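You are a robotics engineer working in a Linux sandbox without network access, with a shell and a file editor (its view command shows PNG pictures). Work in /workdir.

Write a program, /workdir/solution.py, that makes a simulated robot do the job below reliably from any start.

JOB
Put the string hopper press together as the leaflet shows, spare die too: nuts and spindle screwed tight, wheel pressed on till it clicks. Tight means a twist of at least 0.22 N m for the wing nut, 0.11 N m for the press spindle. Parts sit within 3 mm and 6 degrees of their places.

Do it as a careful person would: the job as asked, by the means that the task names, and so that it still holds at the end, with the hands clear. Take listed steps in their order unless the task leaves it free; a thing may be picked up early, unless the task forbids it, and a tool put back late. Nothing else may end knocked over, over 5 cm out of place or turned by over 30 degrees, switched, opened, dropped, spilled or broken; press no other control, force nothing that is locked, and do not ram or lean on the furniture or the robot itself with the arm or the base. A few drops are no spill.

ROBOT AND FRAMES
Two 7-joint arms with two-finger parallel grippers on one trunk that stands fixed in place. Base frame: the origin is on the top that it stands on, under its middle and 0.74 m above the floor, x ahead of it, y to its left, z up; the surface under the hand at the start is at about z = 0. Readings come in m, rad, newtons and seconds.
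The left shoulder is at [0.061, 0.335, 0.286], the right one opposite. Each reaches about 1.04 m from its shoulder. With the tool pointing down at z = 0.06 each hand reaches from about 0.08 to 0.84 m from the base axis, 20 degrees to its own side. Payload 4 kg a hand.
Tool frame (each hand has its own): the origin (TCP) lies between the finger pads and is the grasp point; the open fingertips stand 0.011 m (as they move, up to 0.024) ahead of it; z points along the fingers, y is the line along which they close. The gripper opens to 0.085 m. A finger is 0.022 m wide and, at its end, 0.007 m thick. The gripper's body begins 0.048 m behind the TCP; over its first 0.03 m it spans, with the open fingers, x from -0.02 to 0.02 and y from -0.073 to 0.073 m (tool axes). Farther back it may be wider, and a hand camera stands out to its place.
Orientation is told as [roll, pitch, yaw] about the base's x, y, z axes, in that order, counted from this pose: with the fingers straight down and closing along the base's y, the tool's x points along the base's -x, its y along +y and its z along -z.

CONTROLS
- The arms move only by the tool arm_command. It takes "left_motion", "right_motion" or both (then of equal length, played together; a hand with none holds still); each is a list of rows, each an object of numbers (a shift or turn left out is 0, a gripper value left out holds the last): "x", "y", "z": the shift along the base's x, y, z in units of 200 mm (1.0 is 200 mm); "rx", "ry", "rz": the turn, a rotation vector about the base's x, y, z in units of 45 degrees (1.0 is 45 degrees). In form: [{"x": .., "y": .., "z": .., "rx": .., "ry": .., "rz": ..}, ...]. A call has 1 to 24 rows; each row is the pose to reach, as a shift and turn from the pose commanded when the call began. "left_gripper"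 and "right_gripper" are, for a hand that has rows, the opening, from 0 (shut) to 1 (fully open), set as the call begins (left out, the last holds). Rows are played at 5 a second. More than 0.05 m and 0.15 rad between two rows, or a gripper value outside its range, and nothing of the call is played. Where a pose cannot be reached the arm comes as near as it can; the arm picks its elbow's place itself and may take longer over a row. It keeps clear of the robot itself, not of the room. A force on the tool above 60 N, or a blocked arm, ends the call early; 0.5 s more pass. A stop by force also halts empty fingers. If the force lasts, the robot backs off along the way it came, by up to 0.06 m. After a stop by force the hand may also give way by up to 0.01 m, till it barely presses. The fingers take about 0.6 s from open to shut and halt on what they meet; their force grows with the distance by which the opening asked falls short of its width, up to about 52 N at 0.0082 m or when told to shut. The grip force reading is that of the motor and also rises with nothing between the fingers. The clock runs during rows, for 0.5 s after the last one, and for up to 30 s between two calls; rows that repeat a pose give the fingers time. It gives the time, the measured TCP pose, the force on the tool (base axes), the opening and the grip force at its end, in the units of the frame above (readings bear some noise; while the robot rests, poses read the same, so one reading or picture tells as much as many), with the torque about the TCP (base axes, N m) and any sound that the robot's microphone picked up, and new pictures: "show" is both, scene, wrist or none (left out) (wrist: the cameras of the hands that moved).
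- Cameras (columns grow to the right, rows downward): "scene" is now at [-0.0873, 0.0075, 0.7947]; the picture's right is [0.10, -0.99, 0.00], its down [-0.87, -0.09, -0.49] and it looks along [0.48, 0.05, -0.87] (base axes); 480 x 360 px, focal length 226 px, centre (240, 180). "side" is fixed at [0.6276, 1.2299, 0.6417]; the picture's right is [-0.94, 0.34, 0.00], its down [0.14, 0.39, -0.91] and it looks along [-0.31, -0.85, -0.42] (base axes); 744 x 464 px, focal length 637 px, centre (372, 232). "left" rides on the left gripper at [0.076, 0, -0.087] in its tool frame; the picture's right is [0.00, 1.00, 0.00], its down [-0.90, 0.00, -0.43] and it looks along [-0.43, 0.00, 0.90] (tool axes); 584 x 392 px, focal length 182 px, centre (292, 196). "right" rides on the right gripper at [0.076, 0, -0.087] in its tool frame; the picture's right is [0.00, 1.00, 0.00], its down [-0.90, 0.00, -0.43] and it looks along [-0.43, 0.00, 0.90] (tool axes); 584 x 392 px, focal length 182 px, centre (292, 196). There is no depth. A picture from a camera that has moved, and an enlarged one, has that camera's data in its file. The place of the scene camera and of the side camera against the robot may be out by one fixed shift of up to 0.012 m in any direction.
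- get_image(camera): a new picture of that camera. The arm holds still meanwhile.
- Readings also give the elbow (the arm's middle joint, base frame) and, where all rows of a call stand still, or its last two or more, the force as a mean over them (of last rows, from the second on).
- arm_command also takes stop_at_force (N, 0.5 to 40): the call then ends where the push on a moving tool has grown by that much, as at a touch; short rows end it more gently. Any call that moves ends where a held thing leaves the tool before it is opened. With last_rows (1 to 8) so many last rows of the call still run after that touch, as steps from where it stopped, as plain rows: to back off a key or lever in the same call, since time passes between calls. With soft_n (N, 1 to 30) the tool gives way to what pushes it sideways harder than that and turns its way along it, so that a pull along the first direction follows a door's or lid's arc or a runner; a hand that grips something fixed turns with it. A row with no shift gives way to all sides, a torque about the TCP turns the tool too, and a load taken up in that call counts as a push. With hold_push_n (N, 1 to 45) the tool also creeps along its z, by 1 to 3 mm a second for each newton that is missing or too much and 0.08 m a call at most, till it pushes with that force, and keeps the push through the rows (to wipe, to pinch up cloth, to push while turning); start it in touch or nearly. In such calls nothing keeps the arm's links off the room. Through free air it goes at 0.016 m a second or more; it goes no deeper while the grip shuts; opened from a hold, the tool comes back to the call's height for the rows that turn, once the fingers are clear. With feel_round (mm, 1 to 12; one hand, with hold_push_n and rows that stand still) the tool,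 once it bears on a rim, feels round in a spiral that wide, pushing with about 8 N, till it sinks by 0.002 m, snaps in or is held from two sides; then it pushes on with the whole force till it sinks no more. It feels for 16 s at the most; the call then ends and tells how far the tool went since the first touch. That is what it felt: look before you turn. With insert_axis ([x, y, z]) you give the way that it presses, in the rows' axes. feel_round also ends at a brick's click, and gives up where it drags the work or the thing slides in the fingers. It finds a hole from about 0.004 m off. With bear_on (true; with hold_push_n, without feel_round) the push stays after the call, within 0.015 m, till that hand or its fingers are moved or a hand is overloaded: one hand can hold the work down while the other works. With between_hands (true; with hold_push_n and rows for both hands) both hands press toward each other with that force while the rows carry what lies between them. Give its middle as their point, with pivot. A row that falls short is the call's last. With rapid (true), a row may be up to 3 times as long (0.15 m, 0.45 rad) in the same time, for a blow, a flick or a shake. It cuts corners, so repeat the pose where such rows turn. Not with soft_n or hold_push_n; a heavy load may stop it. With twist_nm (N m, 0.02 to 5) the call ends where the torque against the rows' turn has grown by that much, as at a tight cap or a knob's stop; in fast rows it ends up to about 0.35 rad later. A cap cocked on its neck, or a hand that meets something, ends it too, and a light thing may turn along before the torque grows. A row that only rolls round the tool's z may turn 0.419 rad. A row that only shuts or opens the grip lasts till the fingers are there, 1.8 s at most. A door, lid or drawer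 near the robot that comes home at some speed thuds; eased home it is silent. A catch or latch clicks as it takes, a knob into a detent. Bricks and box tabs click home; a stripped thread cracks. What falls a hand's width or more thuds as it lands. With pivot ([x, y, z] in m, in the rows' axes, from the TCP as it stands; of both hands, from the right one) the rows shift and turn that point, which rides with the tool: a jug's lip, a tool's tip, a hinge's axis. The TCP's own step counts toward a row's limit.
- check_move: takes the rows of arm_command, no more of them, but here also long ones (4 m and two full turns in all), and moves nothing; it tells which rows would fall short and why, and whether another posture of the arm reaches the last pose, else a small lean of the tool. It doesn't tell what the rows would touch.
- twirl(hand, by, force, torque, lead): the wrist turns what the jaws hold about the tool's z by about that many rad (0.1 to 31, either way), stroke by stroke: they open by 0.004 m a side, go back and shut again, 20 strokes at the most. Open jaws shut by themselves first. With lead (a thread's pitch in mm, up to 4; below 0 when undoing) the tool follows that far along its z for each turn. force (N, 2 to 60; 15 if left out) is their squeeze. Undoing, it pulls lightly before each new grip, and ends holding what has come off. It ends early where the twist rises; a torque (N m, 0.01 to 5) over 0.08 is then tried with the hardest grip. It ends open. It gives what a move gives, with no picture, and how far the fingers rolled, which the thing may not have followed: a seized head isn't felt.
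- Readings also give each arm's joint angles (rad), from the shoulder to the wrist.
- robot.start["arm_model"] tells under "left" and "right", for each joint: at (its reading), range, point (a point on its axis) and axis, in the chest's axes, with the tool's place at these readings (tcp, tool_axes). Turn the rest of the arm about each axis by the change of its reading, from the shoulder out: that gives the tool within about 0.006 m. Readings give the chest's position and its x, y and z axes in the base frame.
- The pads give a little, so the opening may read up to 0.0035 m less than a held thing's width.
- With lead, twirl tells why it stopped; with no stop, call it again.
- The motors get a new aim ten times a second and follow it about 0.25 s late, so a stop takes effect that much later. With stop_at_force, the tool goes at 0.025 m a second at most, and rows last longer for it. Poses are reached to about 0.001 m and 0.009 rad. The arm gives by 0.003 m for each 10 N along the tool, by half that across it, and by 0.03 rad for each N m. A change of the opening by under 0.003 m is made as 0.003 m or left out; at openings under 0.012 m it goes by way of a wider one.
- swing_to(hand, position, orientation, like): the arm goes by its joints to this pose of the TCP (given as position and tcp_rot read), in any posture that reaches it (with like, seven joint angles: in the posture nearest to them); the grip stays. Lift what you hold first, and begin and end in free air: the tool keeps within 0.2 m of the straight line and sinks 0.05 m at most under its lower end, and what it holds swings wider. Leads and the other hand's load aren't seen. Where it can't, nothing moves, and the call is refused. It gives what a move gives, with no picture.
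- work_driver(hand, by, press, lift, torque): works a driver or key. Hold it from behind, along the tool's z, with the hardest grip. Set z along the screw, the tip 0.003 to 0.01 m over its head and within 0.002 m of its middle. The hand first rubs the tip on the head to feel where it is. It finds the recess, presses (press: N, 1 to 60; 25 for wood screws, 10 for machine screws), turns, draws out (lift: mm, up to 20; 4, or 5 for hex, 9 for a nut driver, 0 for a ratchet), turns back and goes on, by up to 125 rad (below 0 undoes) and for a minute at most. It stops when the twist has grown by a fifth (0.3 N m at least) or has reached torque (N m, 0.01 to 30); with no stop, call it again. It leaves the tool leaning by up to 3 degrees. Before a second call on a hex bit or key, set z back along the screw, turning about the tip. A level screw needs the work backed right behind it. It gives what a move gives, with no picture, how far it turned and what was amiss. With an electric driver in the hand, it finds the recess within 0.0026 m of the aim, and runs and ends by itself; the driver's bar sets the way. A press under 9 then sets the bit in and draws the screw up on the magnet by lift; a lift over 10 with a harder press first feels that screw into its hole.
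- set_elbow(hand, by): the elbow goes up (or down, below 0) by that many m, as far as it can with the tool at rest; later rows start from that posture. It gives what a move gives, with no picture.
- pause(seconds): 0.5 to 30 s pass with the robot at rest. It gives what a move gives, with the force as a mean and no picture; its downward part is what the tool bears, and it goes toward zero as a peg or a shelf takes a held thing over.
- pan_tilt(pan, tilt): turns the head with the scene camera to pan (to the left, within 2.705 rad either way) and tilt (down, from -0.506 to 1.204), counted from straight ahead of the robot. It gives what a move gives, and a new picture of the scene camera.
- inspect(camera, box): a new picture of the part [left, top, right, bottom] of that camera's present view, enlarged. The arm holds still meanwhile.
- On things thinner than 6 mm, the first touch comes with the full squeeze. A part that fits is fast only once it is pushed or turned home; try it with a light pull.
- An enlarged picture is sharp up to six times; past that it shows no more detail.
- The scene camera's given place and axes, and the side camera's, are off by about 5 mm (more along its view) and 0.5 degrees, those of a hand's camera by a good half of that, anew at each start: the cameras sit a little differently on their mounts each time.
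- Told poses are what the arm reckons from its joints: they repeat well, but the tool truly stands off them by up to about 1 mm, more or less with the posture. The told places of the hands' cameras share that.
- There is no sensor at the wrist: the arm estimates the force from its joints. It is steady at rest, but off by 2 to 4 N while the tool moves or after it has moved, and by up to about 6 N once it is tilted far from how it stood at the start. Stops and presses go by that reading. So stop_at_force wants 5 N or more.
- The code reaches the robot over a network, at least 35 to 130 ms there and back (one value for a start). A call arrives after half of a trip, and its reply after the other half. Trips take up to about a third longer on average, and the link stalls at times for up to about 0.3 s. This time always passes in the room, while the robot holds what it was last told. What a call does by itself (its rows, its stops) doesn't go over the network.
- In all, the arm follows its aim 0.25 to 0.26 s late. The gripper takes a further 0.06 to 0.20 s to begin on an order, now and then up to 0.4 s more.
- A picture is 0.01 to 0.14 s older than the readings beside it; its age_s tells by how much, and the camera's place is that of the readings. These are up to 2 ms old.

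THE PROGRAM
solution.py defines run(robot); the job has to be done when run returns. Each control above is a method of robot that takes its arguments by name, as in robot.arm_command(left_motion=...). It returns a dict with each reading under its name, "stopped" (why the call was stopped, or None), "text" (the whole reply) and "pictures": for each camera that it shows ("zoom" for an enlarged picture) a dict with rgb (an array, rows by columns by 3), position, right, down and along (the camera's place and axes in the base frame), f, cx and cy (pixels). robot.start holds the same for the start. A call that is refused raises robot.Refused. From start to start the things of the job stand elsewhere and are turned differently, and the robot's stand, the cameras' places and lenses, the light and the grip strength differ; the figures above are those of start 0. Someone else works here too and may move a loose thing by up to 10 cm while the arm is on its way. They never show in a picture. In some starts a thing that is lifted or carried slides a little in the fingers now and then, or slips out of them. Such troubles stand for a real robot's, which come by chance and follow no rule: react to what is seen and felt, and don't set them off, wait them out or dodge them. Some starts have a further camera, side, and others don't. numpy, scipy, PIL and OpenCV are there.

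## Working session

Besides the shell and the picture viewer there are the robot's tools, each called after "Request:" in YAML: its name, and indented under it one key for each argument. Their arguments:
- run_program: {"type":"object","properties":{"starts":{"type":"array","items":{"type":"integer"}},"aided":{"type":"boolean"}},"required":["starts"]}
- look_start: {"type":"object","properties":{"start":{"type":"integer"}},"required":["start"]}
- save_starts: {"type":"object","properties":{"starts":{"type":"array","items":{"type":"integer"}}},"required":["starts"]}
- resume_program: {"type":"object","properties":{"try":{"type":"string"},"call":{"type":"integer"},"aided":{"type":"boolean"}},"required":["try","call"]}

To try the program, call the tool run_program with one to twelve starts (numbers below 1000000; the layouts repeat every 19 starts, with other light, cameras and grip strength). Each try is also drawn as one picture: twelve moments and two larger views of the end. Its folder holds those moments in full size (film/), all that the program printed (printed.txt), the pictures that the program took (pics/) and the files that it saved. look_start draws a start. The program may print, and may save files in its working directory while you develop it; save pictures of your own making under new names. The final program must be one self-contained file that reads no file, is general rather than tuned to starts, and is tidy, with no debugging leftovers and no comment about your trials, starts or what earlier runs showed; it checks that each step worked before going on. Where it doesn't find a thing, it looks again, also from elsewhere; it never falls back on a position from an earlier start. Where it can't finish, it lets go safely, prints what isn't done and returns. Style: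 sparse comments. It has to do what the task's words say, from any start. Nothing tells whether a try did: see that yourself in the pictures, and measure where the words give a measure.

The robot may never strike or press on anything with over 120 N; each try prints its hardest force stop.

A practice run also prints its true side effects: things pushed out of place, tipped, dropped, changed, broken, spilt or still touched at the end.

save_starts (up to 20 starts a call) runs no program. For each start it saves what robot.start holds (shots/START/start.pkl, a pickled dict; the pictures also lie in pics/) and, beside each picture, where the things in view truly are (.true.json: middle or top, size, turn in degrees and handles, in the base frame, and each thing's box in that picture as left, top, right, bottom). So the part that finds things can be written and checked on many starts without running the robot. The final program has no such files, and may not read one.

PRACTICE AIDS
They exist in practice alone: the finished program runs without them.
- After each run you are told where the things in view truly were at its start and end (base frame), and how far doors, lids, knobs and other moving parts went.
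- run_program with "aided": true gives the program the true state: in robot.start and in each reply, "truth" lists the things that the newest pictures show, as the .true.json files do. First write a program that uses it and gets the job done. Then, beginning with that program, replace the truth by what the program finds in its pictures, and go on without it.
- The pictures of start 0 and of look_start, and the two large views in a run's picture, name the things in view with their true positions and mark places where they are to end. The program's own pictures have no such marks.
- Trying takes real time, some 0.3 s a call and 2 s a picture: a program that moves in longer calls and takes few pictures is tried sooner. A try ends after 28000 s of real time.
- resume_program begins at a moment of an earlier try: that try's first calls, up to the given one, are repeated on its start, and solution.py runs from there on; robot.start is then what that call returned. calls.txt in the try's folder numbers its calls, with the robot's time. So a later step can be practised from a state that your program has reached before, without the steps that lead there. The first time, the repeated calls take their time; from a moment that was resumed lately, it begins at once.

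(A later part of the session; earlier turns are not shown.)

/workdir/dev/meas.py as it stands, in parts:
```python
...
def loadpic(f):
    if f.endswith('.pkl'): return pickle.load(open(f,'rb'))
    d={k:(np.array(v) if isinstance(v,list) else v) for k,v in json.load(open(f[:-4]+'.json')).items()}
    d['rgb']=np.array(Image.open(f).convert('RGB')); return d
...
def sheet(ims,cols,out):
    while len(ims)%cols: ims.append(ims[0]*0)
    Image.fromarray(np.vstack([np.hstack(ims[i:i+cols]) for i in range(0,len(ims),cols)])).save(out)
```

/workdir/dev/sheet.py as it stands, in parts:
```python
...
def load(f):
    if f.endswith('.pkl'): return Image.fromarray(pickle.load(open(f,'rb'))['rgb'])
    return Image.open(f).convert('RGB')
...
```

```bash
cd /workdir; cat dev/src/20_body.py dev/src/30_motion.py
```

```text
# -------------------------------------------------------- the robot's body

CAMERA_AT = np.array([0.076, 0, -0.087])
FULL_OPENING = 0.085
JOINT_MARGIN = 0.1


def chain(a, b, radius, step=None):
    a, b = np.array(a, float), np.array(b, float)
    n = int(np.ceil(norm(b - a) / (step or 1.1 * radius))) + 1
    return np.c_[np.linspace(a, b, n), np.full(n, radius)]


def fingertip(opening):
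    """How far the fingertips stand ahead of the TCP."""
    return np.sqrt(0.0575 ** 2 - (opening / 2 - 0.0057) ** 2) - 0.033


@lru_cache(maxsize=None)
def _hand_balls(opening_mm):
    y, tip = opening_mm / 2, fingertip(opening_mm * MM) / MM
    share = opening_mm * MM / FULL_OPENING
    knuckle, driver = (y + 25.5, tip - 51), (55.5 + 6.6 * share, -64 - 23.6 * share)
    finger = [chain((-9, y + 2, tip - 2), (9, y + 2, tip - 2), 2, 6), chain((-9, y + 5, tip - 2), (9, y + 5, tip - 2), 2, 9),
              chain((-7.5, y + 3.5, tip - 7), (7.5, y + 3.5, tip - 7), 3.5, 7.5)]
    for s in (-1, 1):
        finger += [chain((5 * s, y + 6.5, tip - 13), (5 * s, y + 6.5, tip - 36), 6.5, 8),
                   chain((10 * s, y + 9, tip - 45), (10 * s, 16, -75), 9, 16),
                   chain((6 * s, *knuckle), (6 * s, *driver), 9, 14)]
    finger = np.concatenate(finger + [chain((0, y + 14, tip - 47), (0, *knuckle), 10), chain((0, *driver), (0, 31, -84), 11, 16)])
    body = [chain((0, -14, -69), (0, 14, -69), 20, 14), chain((0, 0, -124), (0, 0, -310), 44, 35),
            *(chain((x, -18, -109), (x, 18, -109), 19, 18) for x in (-20, 20)),
            *(chain((-44, y, -95), (-44, y, -112), 15, 17) for y in (-8, 8)),
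            chain((45, 0, -119), (70, 0, -108), 9, 25), chain((82, 0, -100), (82, 0, -100), 20),
            chain((62, -36, -156), (62, 36, -156), 21, 24)]
    return np.concatenate([finger, finger * [1, -1, 1, 1], *body]) * MM


def hand_balls(opening):
    """Balls (x, y, z, radius) in the tool frame that make up a hand."""
    return _hand_balls(int(round(np.clip(opening, 0, FULL_OPENING) / MM)))


def carry_balls(T, balls):
    centres = carry(T, balls[:, :3])
    return np.concatenate([centres, np.broadcast_to(balls[:, 3:], centres.shape[:-1] + (1,))], -1)


def ball_gap(a, b):
    """The least gap between the balls a[..., :, :] and the balls b."""
    return (norm(a[..., :, None, :3] - b[..., None, :, :3]) - a[..., :, None, 3] - b[..., None, :, 3]).min((-1, -2))


TRUNK = np.concatenate([
    chain((0, 0, 0), (0, 0, 0.045), 0.06), chain((0, 0, 0.1), (-0.16, 0, 0.75), 0.035),
    *(chain((-0.1, y, 0.095), (0.07, y, 0.095), 0.025) for y in (-0.015, 0.015)),
    chain((-0.1, -0.05, 0.79), (-0.1, 0.05, 0.79), 0.07)])


def wrap(a):
    return (a + np.pi) % (2 * np.pi) - np.pi


def zyz(R):
    """Both sets of z-y-z angles of rotations R, stacked on a new last-but-one axis."""
    a = np.stack([np.arctan2(R[..., 1, 2], R[..., 0, 2]), np.arccos(np.clip(R[..., 2, 2], -1, 1)),
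                  np.arctan2(R[..., 2, 1], -R[..., 2, 0])], -1)
    return np.stack([a, wrap(a * [1, -1, 1] + [np.pi, 0, np.pi])], -2)


class Linkage:
    """Kinematics of one arm."""

    def __init__(self, start, hand):
        model, axes, origin = start["arm_model"][hand], np.array(start["chest axes"]).T, np.array(start["chest position"])
        self.at = np.array(model["at"])
        self.lo, self.hi = np.array(model["range"]).T
        self.points = np.array(model["point"]) @ axes.T + origin
        self.axes = unit(np.array(model["axis"]) @ axes.T)
        self.cross = np.array([np.cross(np.eye(3), a) for a in self.axes])
        self.tool = frame(axes @ model["tcp"] + origin, turn(rotvec(axes @ np.array(model["tool_axes"]).T)))
        tool, points, axes = (a[0] for a in self.forward(np.zeros((1, 7))))
        self.signs = np.sign(axes.sum(1))
        self.tool_at_zero = tool[:3, :3]
        self.shoulder = np.r_[points[0, :2], points[1, 2]]
        self.upper, self.fore, self.wrist = np.diff([*points[[1, 3, 5], 2], tool[2, 3]])
        self.column = chain(self.shoulder * [1, 1, 0], self.shoulder, 0.055)

    def forward(self, q):
        """Tool poses, and a point and the axis of each joint, for rows of joint angles."""
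        R, t = np.tile(np.eye(3), (len(q), 1, 1)), np.zeros((len(q), 3))
        points, axes = np.empty((2, len(q), 7, 3))
        for j, K in enumerate(self.cross):
            points[:, j], axes[:, j] = R @ self.points[j] + t, R @ self.axes[j]
            a = (q[:, j] - self.at[j])[:, None, None]
            R = R @ (np.eye(3) + np.sin(a) * K + (1 - np.cos(a)) * (K @ K))
            t = points[:, j] - R @ self.points[j]
        T = np.tile(np.eye(4), (len(q), 1, 1))
        T[:, :3, :3], T[:, :3, 3] = R, t
        return T @ self.tool, points, axes

    def follow(self, q, goal, rounds=6):
        """The least change of each row of q that brings the tool to goal, and the miss."""
        for _ in range(rounds):
            T, points, axes = self.forward(q)
            miss = np.c_[goal[..., :3, 3] - T[:, :3, 3], 0.3 * rotvec(goal[..., :3, :3] @ T[:, :3, :3].transpose(0, 2, 1))]
            J = np.concatenate([np.cross(axes, T[:, None, :3, 3] - points), 0.3 * axes], 2)
            step = (J @ np.linalg.solve(J.transpose(0, 2, 1) @ J + 1e-4 * np.eye(6), miss[..., None]))[..., 0]
            q = q + step / np.maximum(1, np.abs(step).max(1) / 0.4)[:, None]
        return q, norm(miss)

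    def postures(self, T, n=24):
        """Rough joint angles for tool poses T, all round the elbow's circle: (poses, 4n, 7), NaN if out of reach."""
        span = T[:, :3, 3] - self.wrist * T[:, :3, 2] - self.shoulder
        length, way = norm(span)[:, None, None], unit(span)[:, None]
        cosine = (self.upper ** 2 + length ** 2 - self.fore ** 2) / (2 * self.upper * length)
        sine = np.sqrt(np.where(np.abs(cosine) < 1, 1 - cosine ** 2, np.nan))
        side = unit(np.cross(way, Z + 1e-6 * X))
        a = np.linspace(-0.62 * np.pi, 0.62 * np.pi, n)[None, :, None]
        upper = cosine * way + sine * (np.cos(a) * np.cross(side, way) + np.sin(a) * side)
        fore = (span[:, None] - self.upper * upper) / self.fore
        hinge = unit(np.cross(upper, fore))
        at_elbow = np.stack([np.cross(hinge, fore), hinge, fore], -2)
        q = np.empty((len(T), n, 2, 2, 7))
        q[..., :3] = zyz(np.stack([np.cross(hinge, upper), hinge, upper], -1))[:, :, :, None]
        q[..., 3] = angle_between(upper, fore)[:, :, None, None]
        q[..., 4:] = zyz(at_elbow @ (T[:, None, :3, :3] @ self.tool_at_zero.T))[:, :, None]
        return q.reshape(len(T), -1, 7) * self.signs

    def slack(self, q):
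        return np.minimum(q - self.lo, self.hi - q).min(-1)

    def balls(self, q):
        """Tool poses and the balls of upper arm and forearm."""
        T, points, _ = self.forward(q)
        t = np.linspace(0, 1, 9)[1:, None]
        limbs = [points[:, a, None] + t * (points[:, b] - points[:, a])[:, None] for a, b in ((1, 3), (3, 5))]
        return T, np.concatenate([np.concatenate(limbs, 1), np.full((len(q), 16, 1), 0.055)], -1)


# ------------------------------------------------------------------ motion

COARSE_HAND = np.concatenate([chain((0, 0, -0.01), (0, 0, -0.01), 0.055), chain((0, -0.03, -0.07), (0, 0.03, -0.07), 0.05),
                              chain((0.05, 0, -0.13), (0.05, 0, -0.13), 0.06), chain((0, 0, -0.13), (0, 0, -0.31), 0.05)])


def gap_to(things, balls, reach=0.04):
    """The least gap between each set of balls and the things or the table."""
    gaps = balls[..., 2] - balls[..., 3]
    for thing in things:
        gaps = np.minimum(gaps, thing.distance(balls[..., :3], reach + balls[..., 3]) - balls[..., 3])
    return gaps.min(-1)


def rows_for(shift, rot, n):
    steps = np.linspace(0, 1, n + 1)[1:, None] * np.r_[shift / 0.2, rot / (45 * DEG)]
    return [dict(zip(("x", "y", "z", "rx", "ry", "rz"), map(float, s))) for s in steps]


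class Arm:
    """One arm: its readings, its moves and the search for clear postures and routes."""

    def __init__(self, cell, name):
        self.cell, self.name = cell, name
        self.links = Linkage(cell.robot.start, name)
        self.side = np.sign(self.links.shoulder[1])
        self.camera_error = np.eye(4)
        self.held = None
        self.rng = np.random.default_rng(0)

    @property
    def other(self):
        return next(a for a in self.cell.arms if a is not self)

    def reading(self, key):
        return self.cell.readings[f"{self.name}_{key}"]

    @property
    def tool(self):
        return frame(self.reading("position"), Rotation.from_euler("xyz", self.reading("tcp_rot")).as_matrix() @ DOWN)

    @property
    def joints(self):
        return np.array(self.reading("joint angles"))

    @property
    def opening(self):
        return self.reading("opening")

    @property
    def force(self):
        return np.array(self.reading("force"))

    def body(self, q):
        T, limbs = self.links.balls(q)
        return T, np.concatenate([limbs, carry_balls(T, COARSE_HAND)], 1)

    def arm_gap(self, q, things, shy=True):
        """Clearance of the limbs from the things and of the whole arm from the robot."""
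        _, balls = self.body(q)
        fixed = [TRUNK, self.other.links.column] + ([self.other.body(self.other.joints[None])[1][0]] if shy else [])
        return np.min([gap_to(things, balls[:, :16]) - 0.01, ball_gap(balls, np.concatenate(fixed)) - 0.015,
                       ball_gap(balls[:, 12:], self.links.column), ball_gap(balls[:, 16:20], balls[:, :8])], 0)

    def travel_gap(self, q):
        things, balls = self.cell.obstacles(), hand_balls(self.opening)
        if self.held:
            balls = np.r_[balls, carry_balls(self.held.grip, self.held.thing.shape.balls)]
        return np.minimum(gap_to(things, carry_balls(self.links.forward(q)[0], balls)), self.arm_gap(q, things))

    def rate(self, strokes, start=None, sweep=0.0):
        """The cost of the best rough posture for each stroke of tool poses, and all postures' costs and angles."""
        count, length = strokes.shape[:2]
        q = self.links.postures(strokes.reshape(-1, 4, 4)).reshape(count, length, -1, 7)
        slack = self.links.slack(q).min(1)
        fine = (slack > JOINT_MARGIN) & (np.abs(np.diff(q, axis=1)).max((1, 3), initial=0) < 0.9)
        fine &= np.abs(q[:, 0, :, 6]) < self.links.hi[6] - JOINT_MARGIN - sweep
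        cost = (3 * np.maximum(0.35 - slack, 0) + 3 * np.maximum(0.4 - np.abs(q[..., 5]).min(1), 0)
                + 1.5 * np.maximum(np.abs(q[..., 1]).max(1) - 0.9, 0))
        if start is not None:
            change = np.abs(q[:, 0] - start)
            cost += 0.4 * change.max(-1) + 0.05 * change.sum(-1)
        cost = np.where(fine, cost, np.inf)
        return cost.min(1), cost, q[:, 0]

    def posture(self, stroke, start=None, sweep=0.0):
        """Joint angles at the stroke's first pose from which all of it is clear, or None."""
        _, cost, q = self.rate(stroke[None], self.joints if start is None else start, sweep)
        order = np.argsort(cost[0])[:24]
        order = order[np.isfinite(cost[0, order])]
        if not len(order):
            return None
        things, fine, q = self.cell.obstacles(), np.ones(len(order), bool), q[0, order]
        for i, T in enumerate(stroke):
            q, miss = self.links.follow(q, T)
            fine &= (miss < 1e-3) & (self.links.slack(q) > 0.04) & (self.arm_gap(q, things, shy=False) > 0.012)
            first = q if i == 0 else first
        return first[fine.argmax()] if fine.any() else None

    def route(self, goal):
        """Postures that lead to goal by straight lines in joint space."""
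        ends = np.array([self.joints, goal])
        margins = np.minimum(0.025, self.travel_gap(ends) - 0.004)

        def clear(a, b):
            q = np.linspace(a, b, int(np.abs(b - a).max() / 0.04) + 2)
            need = (margins + 0.04 * np.abs(q[:, None] - ends).max(-1)).min(1)
            return (self.travel_gap(q) > np.minimum(need, 0.025)).all()

        if clear(*ends):
            return [goal]
        T = self.links.forward(ends)[0]
        raised = [self.links.follow(ends, shifted(T, lift * Z))[0] for lift in (0.06, 0.14, 0.24)]
        nodes = np.concatenate(raised)
        for spread in (0.25, 0.5, 0.9):
            share = self.rng.uniform(0, 1, (120, 1))
            more = raised[1][0] * (1 - share) + raised[1][1] * share + self.rng.normal(0, spread, (120, 7))
            nodes = np.r_[nodes, more]
            nodes = nodes[(self.links.slack(nodes) > 0.05) & (self.travel_gap(nodes) > 0.025)]
            stops = np.r_[ends, nodes]
            cost, checked = np.abs(stops[:, None] - stops).max(-1) + 0.3, set()
            for _ in range(80):
                total, before = dijkstra(cost, indices=1, return_predecessors=True)
                if not np.isfinite(total[0]):
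                    break
                path = [0]
                while path[-1] != 1:
                    path.append(before[path[-1]])
                for a, b in zip(path, path[1:]):
                    if (a, b) not in checked and not clear(stops[a], stops[b]):
                        cost[a, b] = cost[b, a] = 0
                        break
                    checked.add((a, b))
                else:
                    return list(stops[path[1:]])
        raise Setback(f"no clear way for the {self.name} arm")

    def swing(self, goal, pose=None):
        """Go to the posture goal through free air; pose is the exact tool pose there."""
        todo = self.route(goal)
        while todo:
            start, q = self.joints, todo[0]
            T = self.links.forward(np.linspace(start, q, 12))[0]
            path, step = T[:, :3, 3], np.abs(q - start).max()
            stray = norm(path - np.linspace(path[0], path[-1], 12)).max()
            end = T[-1] if len(todo) > 1 or pose is None else pose
            if step < 0.3 or (stray < 0.12 and path[:, 2].min() > min(path[0, 2], path[-1, 2]) - 0.03):
                try:
                    self.check(self.cell.call(
                        "swing_to", hand=self.name, position=end[:3, 3].tolist(), like=q.tolist(),
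                        orientation=Rotation.from_matrix(end[:3, :3] @ DOWN).as_euler("xyz").tolist()))
                    todo.pop(0)
                    continue
                except self.cell.robot.Refused as refusal:
                    if step < 0.3:
                        raise Setback(f"swing refused: {refusal}") from None
            todo.insert(0, (start + q) / 2)

    def check(self, reply):
        if reply["stopped"]:
            raise Setback(reply["stopped"])

    def command(self, rows, opening=None, **options):
        if opening is not None:
            options[f"{self.name}_gripper"] = float(np.clip(opening / FULL_OPENING, 0, 1))
        return self.cell.call("arm_command", **{f"{self.name}_motion": rows}, **options)

    def step(self, shift, rot=np.zeros(3), speed=0.12, **options):
        """A straight move by shift and rot; the last reply."""
        n = int(np.ceil(max(norm(shift) / (0.2 * speed), norm(rot) / 0.12, 1)))
        calls = -(-n // 24)
        for _ in range(calls):
            reply = self.command(rows_for(shift / calls, rot / calls, -(-n // calls)), **options)
            if reply["stopped"]:
                break
        return reply

    def move(self, goal, **options):
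        T = self.tool
        return self.step(goal[:3, 3] - T[:3, 3], rotvec(goal[:3, :3] @ T[:3, :3].T), **options)
```

```bash
cd /workdir; cat dev/src/40_vision.py dev/off.py dev/collect1.py dev/t2.py dev/meas.py dev/build.sh
```

```text
# ------------------------------------------------------------------ vision

class View:
    """A picture from a hand's camera."""

    def __init__(self, picture, arm):
        self.arm, self.rgb = arm, np.ascontiguousarray(picture["rgb"])
        self.f, self.centre = picture["f"], np.array([picture["cx"], picture["cy"]]) - 0.5
        axes = np.array([picture["right"], picture["down"], picture["along"]]).T
        self.told = frame(picture["position"], turn(rotvec(axes)))
        balls = hand_balls(arm.opening)
        self.fingers = carry_balls(arm.tool, balls[(balls[:, 0] < 0.03) & (balls[:, 2] > -0.1)])

    @property
    def pose(self):
        return self.told @ self.arm.camera_error

    @cached_property
    def image(self):
        return cv2.GaussianBlur(self.rgb.astype(np.float32), (0, 0), 0.7)

    def project(self, points):
        local = carry(inverse(self.pose), points)
        return self.centre + self.f * local[..., :2] / np.maximum(local[..., 2:], 1e-3), local

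    def contains(self, uv, border=3):
        return ((uv > border) & (uv < np.array(self.rgb.shape[1::-1]) - 1 - border)).all(-1)

    def sees(self, points, things=()):
        eye = self.pose[:3, 3]
        seen = self.contains(self.project(points)[0])
        rays, offsets = unit(points - eye), self.fingers[:, :3] - eye
        ahead = rays @ offsets.T
        covered = (offsets ** 2).sum(1) - ahead ** 2 < (self.fingers[:, 3] + 1.2 * MM) ** 2
        seen &= ~(covered & (ahead < norm(points - eye)[:, None] + 3 * MM)).any(1)
        for thing in things:
            if seen.any():
                seen[seen] = ~thing.blocks(points[seen], eye)
        return seen

    def outline(self, thing, others=(), spacing=4.0):
        """The thing's visible edges: points, their pixels, the pixels' normals and the normal shift per metre."""
        eye = self.pose[:3, 3]
        step = max(spacing * norm(thing.middle - eye) / self.f, 0.8 * MM)
        points, tangents = thing.shape.edges(carry(inverse(thing.pose), eye), step)
        points, tangents = carry(thing.pose, points), tangents @ thing.pose[:3, :3].T
        seen = self.sees(points, [thing, *others]) & (norm(np.cross(unit(points - eye), tangents)) > 0.25)
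        points, tangents = points[seen], tangents[seen]
        uv, local = self.project(points)
        ways = unit(self.project(points + 1e-4 * tangents)[0] - uv)
        normals = np.c_[-ways[:, 1], ways[:, 0]]
        slopes = np.c_[normals, -(normals * local[:, :2]).sum(1) / local[:, 2]] * self.f / local[:, 2:]
        return points, uv, normals, slopes @ self.pose[:3, :3].T

    def crossings(self, uv, normals, half):
        """Strength (0 to 1) and offset of the edges that cross each normal within half pixels."""
        across, aside = np.arange(-half - 2, half + 3), np.arange(-2, 3)
        at = (uv[:, None, None] + across[:, None, None] * normals[:, None, None]
              + aside[:, None] * (normals[:, ::-1] * [1, -1])[:, None, None]).astype(np.float32)
        colours = cv2.remap(self.image, at.reshape(len(uv), -1, 2), None, cv2.INTER_LINEAR, borderMode=cv2.BORDER_REPLICATE)
        colours = colours.reshape(len(uv), len(across), len(aside), 3)
        steps = colours[:, 2:] - colours[:, :-2]
        slope = norm(steps.mean(2))
        ragged = norm(steps.std(2))[:, 1:-1]
        before, peak, after = slope[:, :-2], slope[:, 1:-1], slope[:, 2:]
        floor = self.grain + 0.03 * colours[:, 2:-2].mean((2, 3)) + 1.5 * ragged
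        strength = np.where((peak > before) & (peak >= after), peak ** 2 / (peak ** 2 + floor ** 2), 0)
        return strength, across[2:-2] + 0.5 * (after - before) / np.maximum(2 * peak - before - after, 1e-6) * (strength > 0)

    @cached_property
    def grain(self):
        return 2.0 + 2.5 * np.median(norm(self.image[::4, 2::4] - self.image[::4, :-2:4]))


@dataclass
class Fit:
    thing: Thing
    score: float = 0.0
    count: int = 0
    information: np.ndarray = None


def spread(shift, tilt, axes=np.eye(3)):
    """How far a pose may be off, in mm and degrees along the given axes."""
    return np.kron(np.eye(2), axes) * np.r_[np.broadcast_to(shift, 3) * MM, np.broadcast_to(tilt, 3) * DEG]


def fit(thing, views, freedom, others=(), reach=5 * MM, rounds=3):
    """Move the thing, within freedom, so that its edges fall on those in the views."""
    rng = np.random.default_rng(0)
    about, u, result = thing.middle, np.zeros(6), Fit(thing)
    for stage in range(rounds):
        now = Thing(thing.shape, twisted(thing.pose, freedom @ u, about))
        outlines = [(v, *o) for v in views for o in [v.outline(now, others)] if len(o[0]) > 3]
        if not outlines:
            return Fit(now)
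        slopes = np.concatenate([o[4] for o in outlines])
        scale = norm(slopes)
        half = int(np.clip(np.median(scale) * reach, 4, 70))
        strength, offset = map(np.concatenate, zip(*(v.crossings(uv, n, half) for v, _, uv, n, _ in outlines)))
        rates = np.c_[slopes, np.cross(np.concatenate([o[1] for o in outlines]) - now.middle, slopes)]
        J, fine = rates @ freedom, np.maximum(0.7, 0.15 * MM * scale)[:, None]
        width, starts = max(half / 7, 0.8), np.zeros((1, 6))
        if stage == 0:
            blurred = np.minimum(ndimage.gaussian_filter1d(strength, width, axis=1) * width * 2.5, 1)
            blurred = np.pad(blurred, ((0, 0), (1, 1)), constant_values=blurred.mean())
            tries = np.r_[starts, rng.uniform(-2, 2, (1200, 6)) * rng.uniform(0.3, 1, (1200, 1))]
            some = np.arange(0, len(J), 1 + len(J) // 300)
            cells = np.clip(np.round(tries @ J[some].T).astype(int) + half + 1, 0, 2 * half + 2)
            starts = np.r_[starts, tries[np.argsort(-blurred[some, cells].mean(1))[:7]]]
        keep = np.argsort(-strength, axis=1)[:, :8]
        strength, offset = np.take_along_axis(strength, keep, 1), np.take_along_axis(offset, keep, 1)
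        best = -np.inf
        for du in starts:
            for sigma in np.geomspace(1.2 * width, 0.5, 10):
                sigma = np.maximum(sigma, fine)
                weights = strength * np.exp(-0.5 * ((offset - (J @ du)[:, None]) / sigma) ** 2)
                total = weights.sum(1) + 1e-12
                trust = total / (total + 0.25) / (2 * sigma[:, 0]) ** 2
                du = np.linalg.solve(J.T @ (trust[:, None] * J) + np.eye(6),
                                     J.T @ (trust * (weights * offset).sum(1) / total) - u)
            score = (strength * np.exp(-0.5 * ((offset - (J @ du)[:, None]) / (1.3 * fine)) ** 2)).max(1).mean()
            merit = score - 0.002 * ((u + du) ** 2).sum()
            if merit > best:
                best, chosen = merit, (du, score, rates.T @ (trust[:, None] * rates))
        u, reach = u + chosen[0], min(reach, 1.2 * MM)
        result = Fit(Thing(thing.shape, twisted(thing.pose, freedom @ u, about)), chosen[1], len(J), chosen[2])
    return result


def calibrate(arm, stand, views):
    """Set where the arm's camera truly sits, from views of the stand with the hand turned; the stand's pose."""
    for reach, freedom in ((9 * MM, spread(4, 0.7)), (3 * MM, spread(1, 0.3))):
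        fits = [fit(stand, [v], freedom, reach=reach) for v in views]
        seen = [(v.told, inverse(v.pose) @ f.thing.pose, f) for v, f in zip(views, fits) if f.score > 0.25]
        if len(seen) < 2:
            raise Setback("the stand was not seen well enough to calibrate a camera")
        slop = spread(0.25, 0.04) ** 2
        weights = [np.linalg.inv(np.linalg.cholesky(np.linalg.inv(f.information + np.eye(6)) + slop)) for *_, f in seen]

        def unpack(x):
            return frame(x[:3], turn(x[3:6])), twisted(stand.pose, np.r_[x[6:8], 0, 0, 0, x[8]], stand.middle)

        def misses(x):
            error, pose = unpack(x)
            rows = [x[:3] / (5 * MM), x[3:6] / (0.5 * DEG)]
            for (told, relative, _), weight in zip(seen, weights):
                T = told @ error @ relative
                rows.append(weight @ np.r_[carry(T, STAND.middle) - carry(pose, STAND.middle), rotvec(T[:3, :3] @ pose[:3, :3].T)])
            return np.concatenate(rows)

        solution = least_squares(misses, np.zeros(9), x_scale=1e-3, loss="soft_l1", f_scale=2)
        arm.camera_error, pose = unpack(solution.x)
        stand = Thing(STAND, pose)
    return stand, [round(f.score, 2) for f in fits], solution.fun

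import pickle,time,glob,sys,json
for f in sorted(glob.glob('/workdir/dev/src/*.py')): exec(compile(open(f).read(),f,'exec'))
np.set_printoptions(precision=3,suppress=True,linewidth=170)
sys.path.insert(0,'/workdir/dev')
from meas import sheet,rect,loadpic
class FakeArm:
    def __init__(s,name): s.name=name; s.camera_error=np.eye(4)
def mkview(z,arms):
    a=arms[z['hand']]; a.tool=z['tool']; a.opening=z['opening']; return View(z,a)
def fake(): return {h:FakeArm(h) for h in HANDS}
def draw(v,things,others=(),sc=1,col=(0,255,0),crop=None):
    im=cv2.resize(v.rgb,None,fx=sc,fy=sc,interpolation=cv2.INTER_CUBIC)
    for t in things:
        for p in v.outline(t,[o for o in others if o is not t])[1]:
            x,y=np.round((p+.5)*sc-.5).astype(int); im[y,x]=col
            if sc>1: im[y:y+2,x:x+2]=col
    return im
def stand_truth(truth):
    t=[t for t in truth if t['name']=='press stand'][0]
    return Thing(STAND,frame([*t['centre'][:2],0.01],turn(t['yaw']*DEG*Z)))

import pickle, time
class Cell:
    def __init__(self, robot):
        self.robot, self.readings = robot, robot.start
        self.arms = [Arm(self, h) for h in HANDS]
        self.things = [Thing(ROOM, frame((0.31, 0, 0.01))), Thing(Shape("x", [block(100, 600, -700, 700, 0, 190)]), np.eye(4))]
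    def obstacles(self): return self.things
    def call(self, name, **a):
        r = getattr(self.robot, name)(**a)
        if "left_position" in r: self.readings = r
        return r

def look_pose(eye, yaw, lean):
    R = turn(yaw * Z) @ turn(lean * Y) @ DOWN
    return frame(np.array(eye) - R @ CAMERA_AT, R)

def run(robot):
    c = Cell(robot); out = {}
    truth = {t["name"]: t for t in robot.start["truth"]}
    def snap(arm, box):
        r = c.call("inspect", camera=arm.name, box=box)
        z = dict(r["pictures"]["zoom"]); z["hand"] = arm.name; z["tool"] = arm.tool; z["opening"] = arm.opening
        z["q"] = [a.joints for a in c.arms]
        return z
    def goto(arm, T, sweep=0):
        q = arm.posture(T[None], sweep=sweep); t0 = c.readings["time_s"]; q0 = arm.joints
        arm.swing(q, T); print(arm.name, q0, "->", q.round(2), arm.joints, round(c.readings["time_s"] - t0, 1))
    L, R = c.arms
    out["survey"] = []; out["calib"] = []
    st = np.array(truth["press stand"]["centre"])
    def tiles(arm):
        for box in ([88, 50, 304, 195], [280, 50, 496, 195], [88, 160, 304, 305], [280, 160, 496, 305]):
            out["survey"].append(snap(arm, box))
    def calib(arm):
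        T = frame([st[0], st[1], 0.25], turn(-arm.side * 1.2 * Z) @ DOWN)
        cands = np.array([frame(T[:3, 3], turn(a * Z) @ DOWN) for a in np.arange(24) * np.pi / 12])
        cost = arm.rate(cands[:, None], arm.joints)[1]; q = arm.rate(cands[:, None], arm.joints)[2]
        cost = cost + 10 * np.maximum(1.0 - np.abs(q[..., 6]), 0)
        i, j = np.unravel_index(np.nanargmin(cost), cost.shape)
        qq = arm.links.follow(q[i, j][None], cands[i])[0][0]
        arm.swing(qq, cands[i])
        way = -np.sign(arm.joints[6]) * arm.links.signs[6] * -1
        for k in range(3):
            if k:
                arm.command(rows_for(np.zeros(3), way * 2.0 * Z, 6))
            print(arm.joints)
            out["calib"].append(snap(arm, [146, 50, 438, 246]))
    goto(R, look_pose((0.3, -0.42, 0.46), 0, 15 * DEG)); tiles(R)
    goto(L, look_pose((0.3, 0.12, 0.46), 0, 15 * DEG)); tiles(L)
    calib(L)
    goto(L, look_pose((0.3, 0.45, 0.46), 0, 15 * DEG)); tiles(L)
    calib(R)
    goto(R, look_pose((0.3, -0.12, 0.46), 0, 15 * DEG)); tiles(R)
    out["truth"] = robot.start["truth"]
    pickle.dump(out, open("data.pkl", "wb"))
exec(open('dev/off.py').read())
ims=[]
for s in (0,3,7,14):
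    d=pickle.load(open(f'runs/006_start{s}/data.pkl','rb')); arms=fake()
    for h in HANDS:
        vs=[mkview(z,arms) for z in d['calib'] if z['hand']==h]; t=time.time()
        st0=stand_truth(d['truth'])
        st,sc,res=calibrate(arms[h],st0,vs); E=arms[h].camera_error
        print(s,h,E[:3,3]*1e3,rotvec(E[:3,:3])/DEG,(st.pose-st0.pose)[:2,3]*1e3,rotvec(st.pose[:3,:3]@st0.pose[:3,:3].T)[2]/DEG,sc,np.abs(res[6:]).max(),time.time()-t)
        if s==0 and h=='left': ims+=[draw(v,[st],sc=2) for v in vs[:2]]
sheet(ims,1,'pics/a.png')
import numpy as np,pickle,json,cv2
from PIL import Image
def loadpic(f):
    if f.endswith('.pkl'): return pickle.load(open(f,'rb'))
    d={k:(np.array(v) if isinstance(v,list) else v) for k,v in json.load(open(f[:-4]+'.json')).items()}
    d['rgb']=np.array(Image.open(f).convert('RGB')); return d
def proj(c,P):
    d=np.asarray(P)-c['position']; z=d@c['along']
    return np.stack([c['cx']+c['f']*(d@c['right'])/z,c['cy']+c['f']*(d@c['down'])/z],-1)
def rect(c,O,ex,ey,half,n=580,grid=0.005):
    t=(np.arange(n)+.5-n/2)*2*half/n
    P=np.array(O)+t[None,:,None]*np.array(ex)+t[:,None,None]*np.array(ey)
    uv=(proj(c,P)-0.5).astype('f4')
    im=cv2.remap(c['rgb'],uv[...,0],uv[...,1],cv2.INTER_CUBIC)
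    ov=im.copy()
    for k in range(-int(half/grid),int(half/grid)+1):
        x=int(round(n/2+k*grid*n/2/half-.5))
        col=(255,255,255) if k%2==0 else (160,160,160)
        cv2.line(ov,(x,0),(x,n),col,1); cv2.line(ov,(0,x),(n,x),col,1)
    im=cv2.addWeighted(im,.75,ov,.25,0)
    for k in range(-int(half/grid),int(half/grid)+1):
        x=int(round(n/2+k*grid*n/2/half-.5))
        if k%2==0:
            cv2.putText(im,str(int(round(k*grid*1000))),(x-8,10),0,.35,(255,255,0)); cv2.putText(im,str(int(round(k*grid*1000))),(0,x+4),0,.35,(255,255,0))
    return im
def sheet(ims,cols,out):
    while len(ims)%cols: ims.append(ims[0]*0)
    Image.fromarray(np.vstack([np.hstack(ims[i:i+cols]) for i in range(0,len(ims),cols)])).save(out)
#!/bin/bash
# usage: build.sh [extra files...]
cd /workdir; cat dev/src/*.py "$@" > solution.py; python3 -m py_compile solution.py
```

View /workdir/start0/pics/000_side.png

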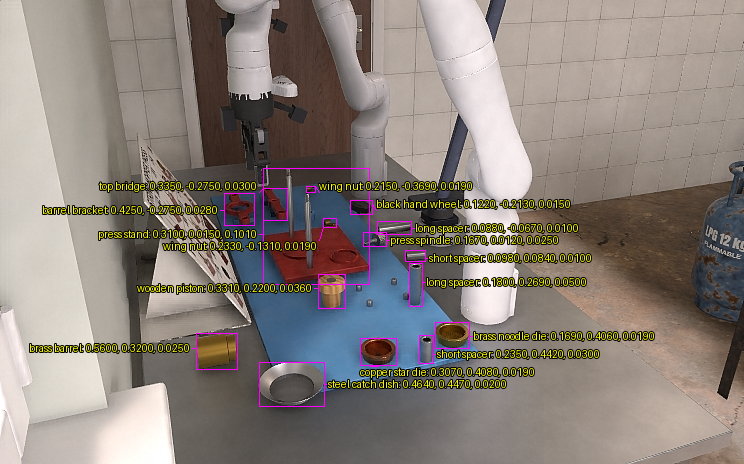

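```bash
cd /workdir; ls runs/004_start0 runs/005_start0 runs/006_start0 pics | head -120; python3 - <<'E'
import pickle
d=pickle.load(open('runs/006_start0/data.pkl','rb'))
for t in d['truth']: print({k:v for k,v in t.items() if k!='box'})
E
```

```text
pics:
a.png
all_scene.png
b.png
leaf1.png

runs/004_start0:
barrel0.pkl
barrel1.pkl
bracket0.pkl
bracket1.pkl
bridge0.pkl
bridge1.pkl
calls.txt
dish0.pkl
dish1.pkl
film
film.png
long0.pkl
long1.pkl
noodle0.pkl
noodle1.pkl
nuta0.pkl
nuta1.pkl
nutb0.pkl
nutb1.pkl
pics
piston0.pkl
piston1.pkl
printed.txt
short0.pkl
short1.pkl
socket0.pkl
socket1.pkl
solution.py
spindle0.pkl
spindle1.pkl
star0.pkl
star1.pkl
wheel0.pkl
wheel1.pkl

runs/005_start0:
body.pkl
calls.txt
film
film.png
grip0.pkl
grip1.pkl
grip2.pkl
grip3.pkl
leaf.pkl
pics
post0.pkl
post1.pkl
printed.txt
solution.py
stand0.pkl
stand1.pkl
stand2.pkl

runs/006_start0:
calls.txt
data.pkl
film
film.png
pics
printed.txt
solution.py
{'name': 'press stand', 'centre': [0.31, 0.015, 0.101], 'size': [0.22, 0.18, 0.182], 'yaw': -90.0, 'tilt': 0, 'foot_top_z': [0.01, 0.192]}
{'name': 'steel catch dish', 'centre': [0.464, 0.447, 0.02], 'size': [0.1, 0.098, 0.02], 'yaw': -99.0, 'tilt': 0, 'foot_top_z': [0.01, 0.03]}
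{'name': 'short spacer', 'centre': [0.098, 0.084, 0.01], 'size': [0.022, 0.022, 0.04], 'yaw': 82.0, 'tilt': 90, 'foot_top_z': [-0.004, 0.025]}
{'name': 'long spacer', 'centre': [0.18, 0.269, 0.05], 'size': [0.022, 0.022, 0.08], 'yaw': 3.0, 'tilt': 0, 'foot_top_z': [0.01, 0.09]}
{'name': 'short spacer', 'centre': [0.235, 0.442, 0.03], 'size': [0.022, 0.022, 0.04], 'yaw': -13.0, 'tilt': 0, 'foot_top_z': [0.01, 0.05]}
{'name': 'long spacer', 'centre': [0.088, -0.067, 0.01], 'size': [0.022, 0.022, 0.08], 'yaw': -91.0, 'tilt': 90, 'foot_top_z': [-0.004, 0.025]}
{'name': 'barrel bracket', 'centre': [0.425, -0.275, 0.028], 'size': [0.186, 0.072, 0.012], 'yaw': -90.0, 'tilt': 0, 'foot_top_z': [0.022, 0.034]}
{'name': 'brass noodle die', 'centre': [0.169, 0.406, 0.019], 'size': [0.059, 0.059, 0.018], 'yaw': 12.0, 'tilt': 0, 'foot_top_z': [0.01, 0.028]}
{'name': 'copper star die', 'centre': [0.307, 0.408, 0.019], 'size': [0.059, 0.059, 0.018], 'yaw': -132.0, 'tilt': 0, 'foot_top_z': [0.01, 0.028]}
{'name': 'brass barrel', 'centre': [0.56, 0.32, 0.025], 'size': [0.051, 0.051, 0.062], 'yaw': -92.0, 'tilt': 90, 'foot_top_z': [-0.011, 0.061]}
{'name': 'wooden piston', 'centre': [0.331, 0.22, 0.036], 'size': [0.051, 0.051, 0.052], 'yaw': 171.0, 'tilt': 0, 'foot_top_z': [0.01, 0.062]}
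{'name': 'top bridge', 'centre': [0.335, -0.275, 0.03], 'size': [0.186, 0.03, 0.016], 'yaw': -90.0, 'tilt': 0, 'foot_top_z': [0.022, 0.038]}
{'name': 'wing nut', 'centre': [0.215, -0.369, 0.019], 'size': [0.042, 0.018, 0.023], 'yaw': -102.0, 'tilt': 90, 'foot_top_z': [0.01, 0.028]}
{'name': 'wing nut', 'centre': [0.233, -0.131, 0.019], 'size': [0.042, 0.018, 0.023], 'yaw': -81.0, 'tilt': 90, 'foot_top_z': [0.01, 0.028]}
{'name': 'press spindle', 'centre': [0.167, 0.012, 0.025], 'size': [0.03, 0.03, 0.064], 'yaw': 21.0, 'tilt': 90, 'foot_top_z': [0.01, 0.04]}
{'name': 'black hand wheel', 'centre': [0.122, -0.213, 0.015], 'size': [0.058, 0.058, 0.018], 'yaw': 163.0, 'tilt': 13, 'foot_top_z': [-0.002, 0.032]}
```

```bash
cd /workdir; cat > /tmp/v.py <<'E'
exec(open('dev/off.py').read())
ims=[loadpic(f'runs/005_start0/{n}.pkl') for n in ('stand0','stand1','stand2','post0','post1')]
for i in ims: print(i['position'],i['along'],i['f'],i['rgb'].shape)
sheet([i['rgb'] for i in ims],2,'pics/a.png')
E
python3 /tmp/v.py
```

```text
[0.311 0.015 0.442] [ 0.    -0.003 -1.   ] 750.7 (392, 584, 3)
[0.311 0.015 0.442] [-0.    -0.003 -1.   ] 1005.7 (392, 584, 3)
[0.311 0.015 0.442] [-0.    -0.003 -1.   ] 609.2 (392, 584, 3)
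[0.311 0.015 0.442] [ 0.    -0.003 -1.   ] 1084.2 (392, 584, 3)
[0.311 0.015 0.442] [-0.    -0.003 -1.   ] 1084.2 (392, 584, 3)
```

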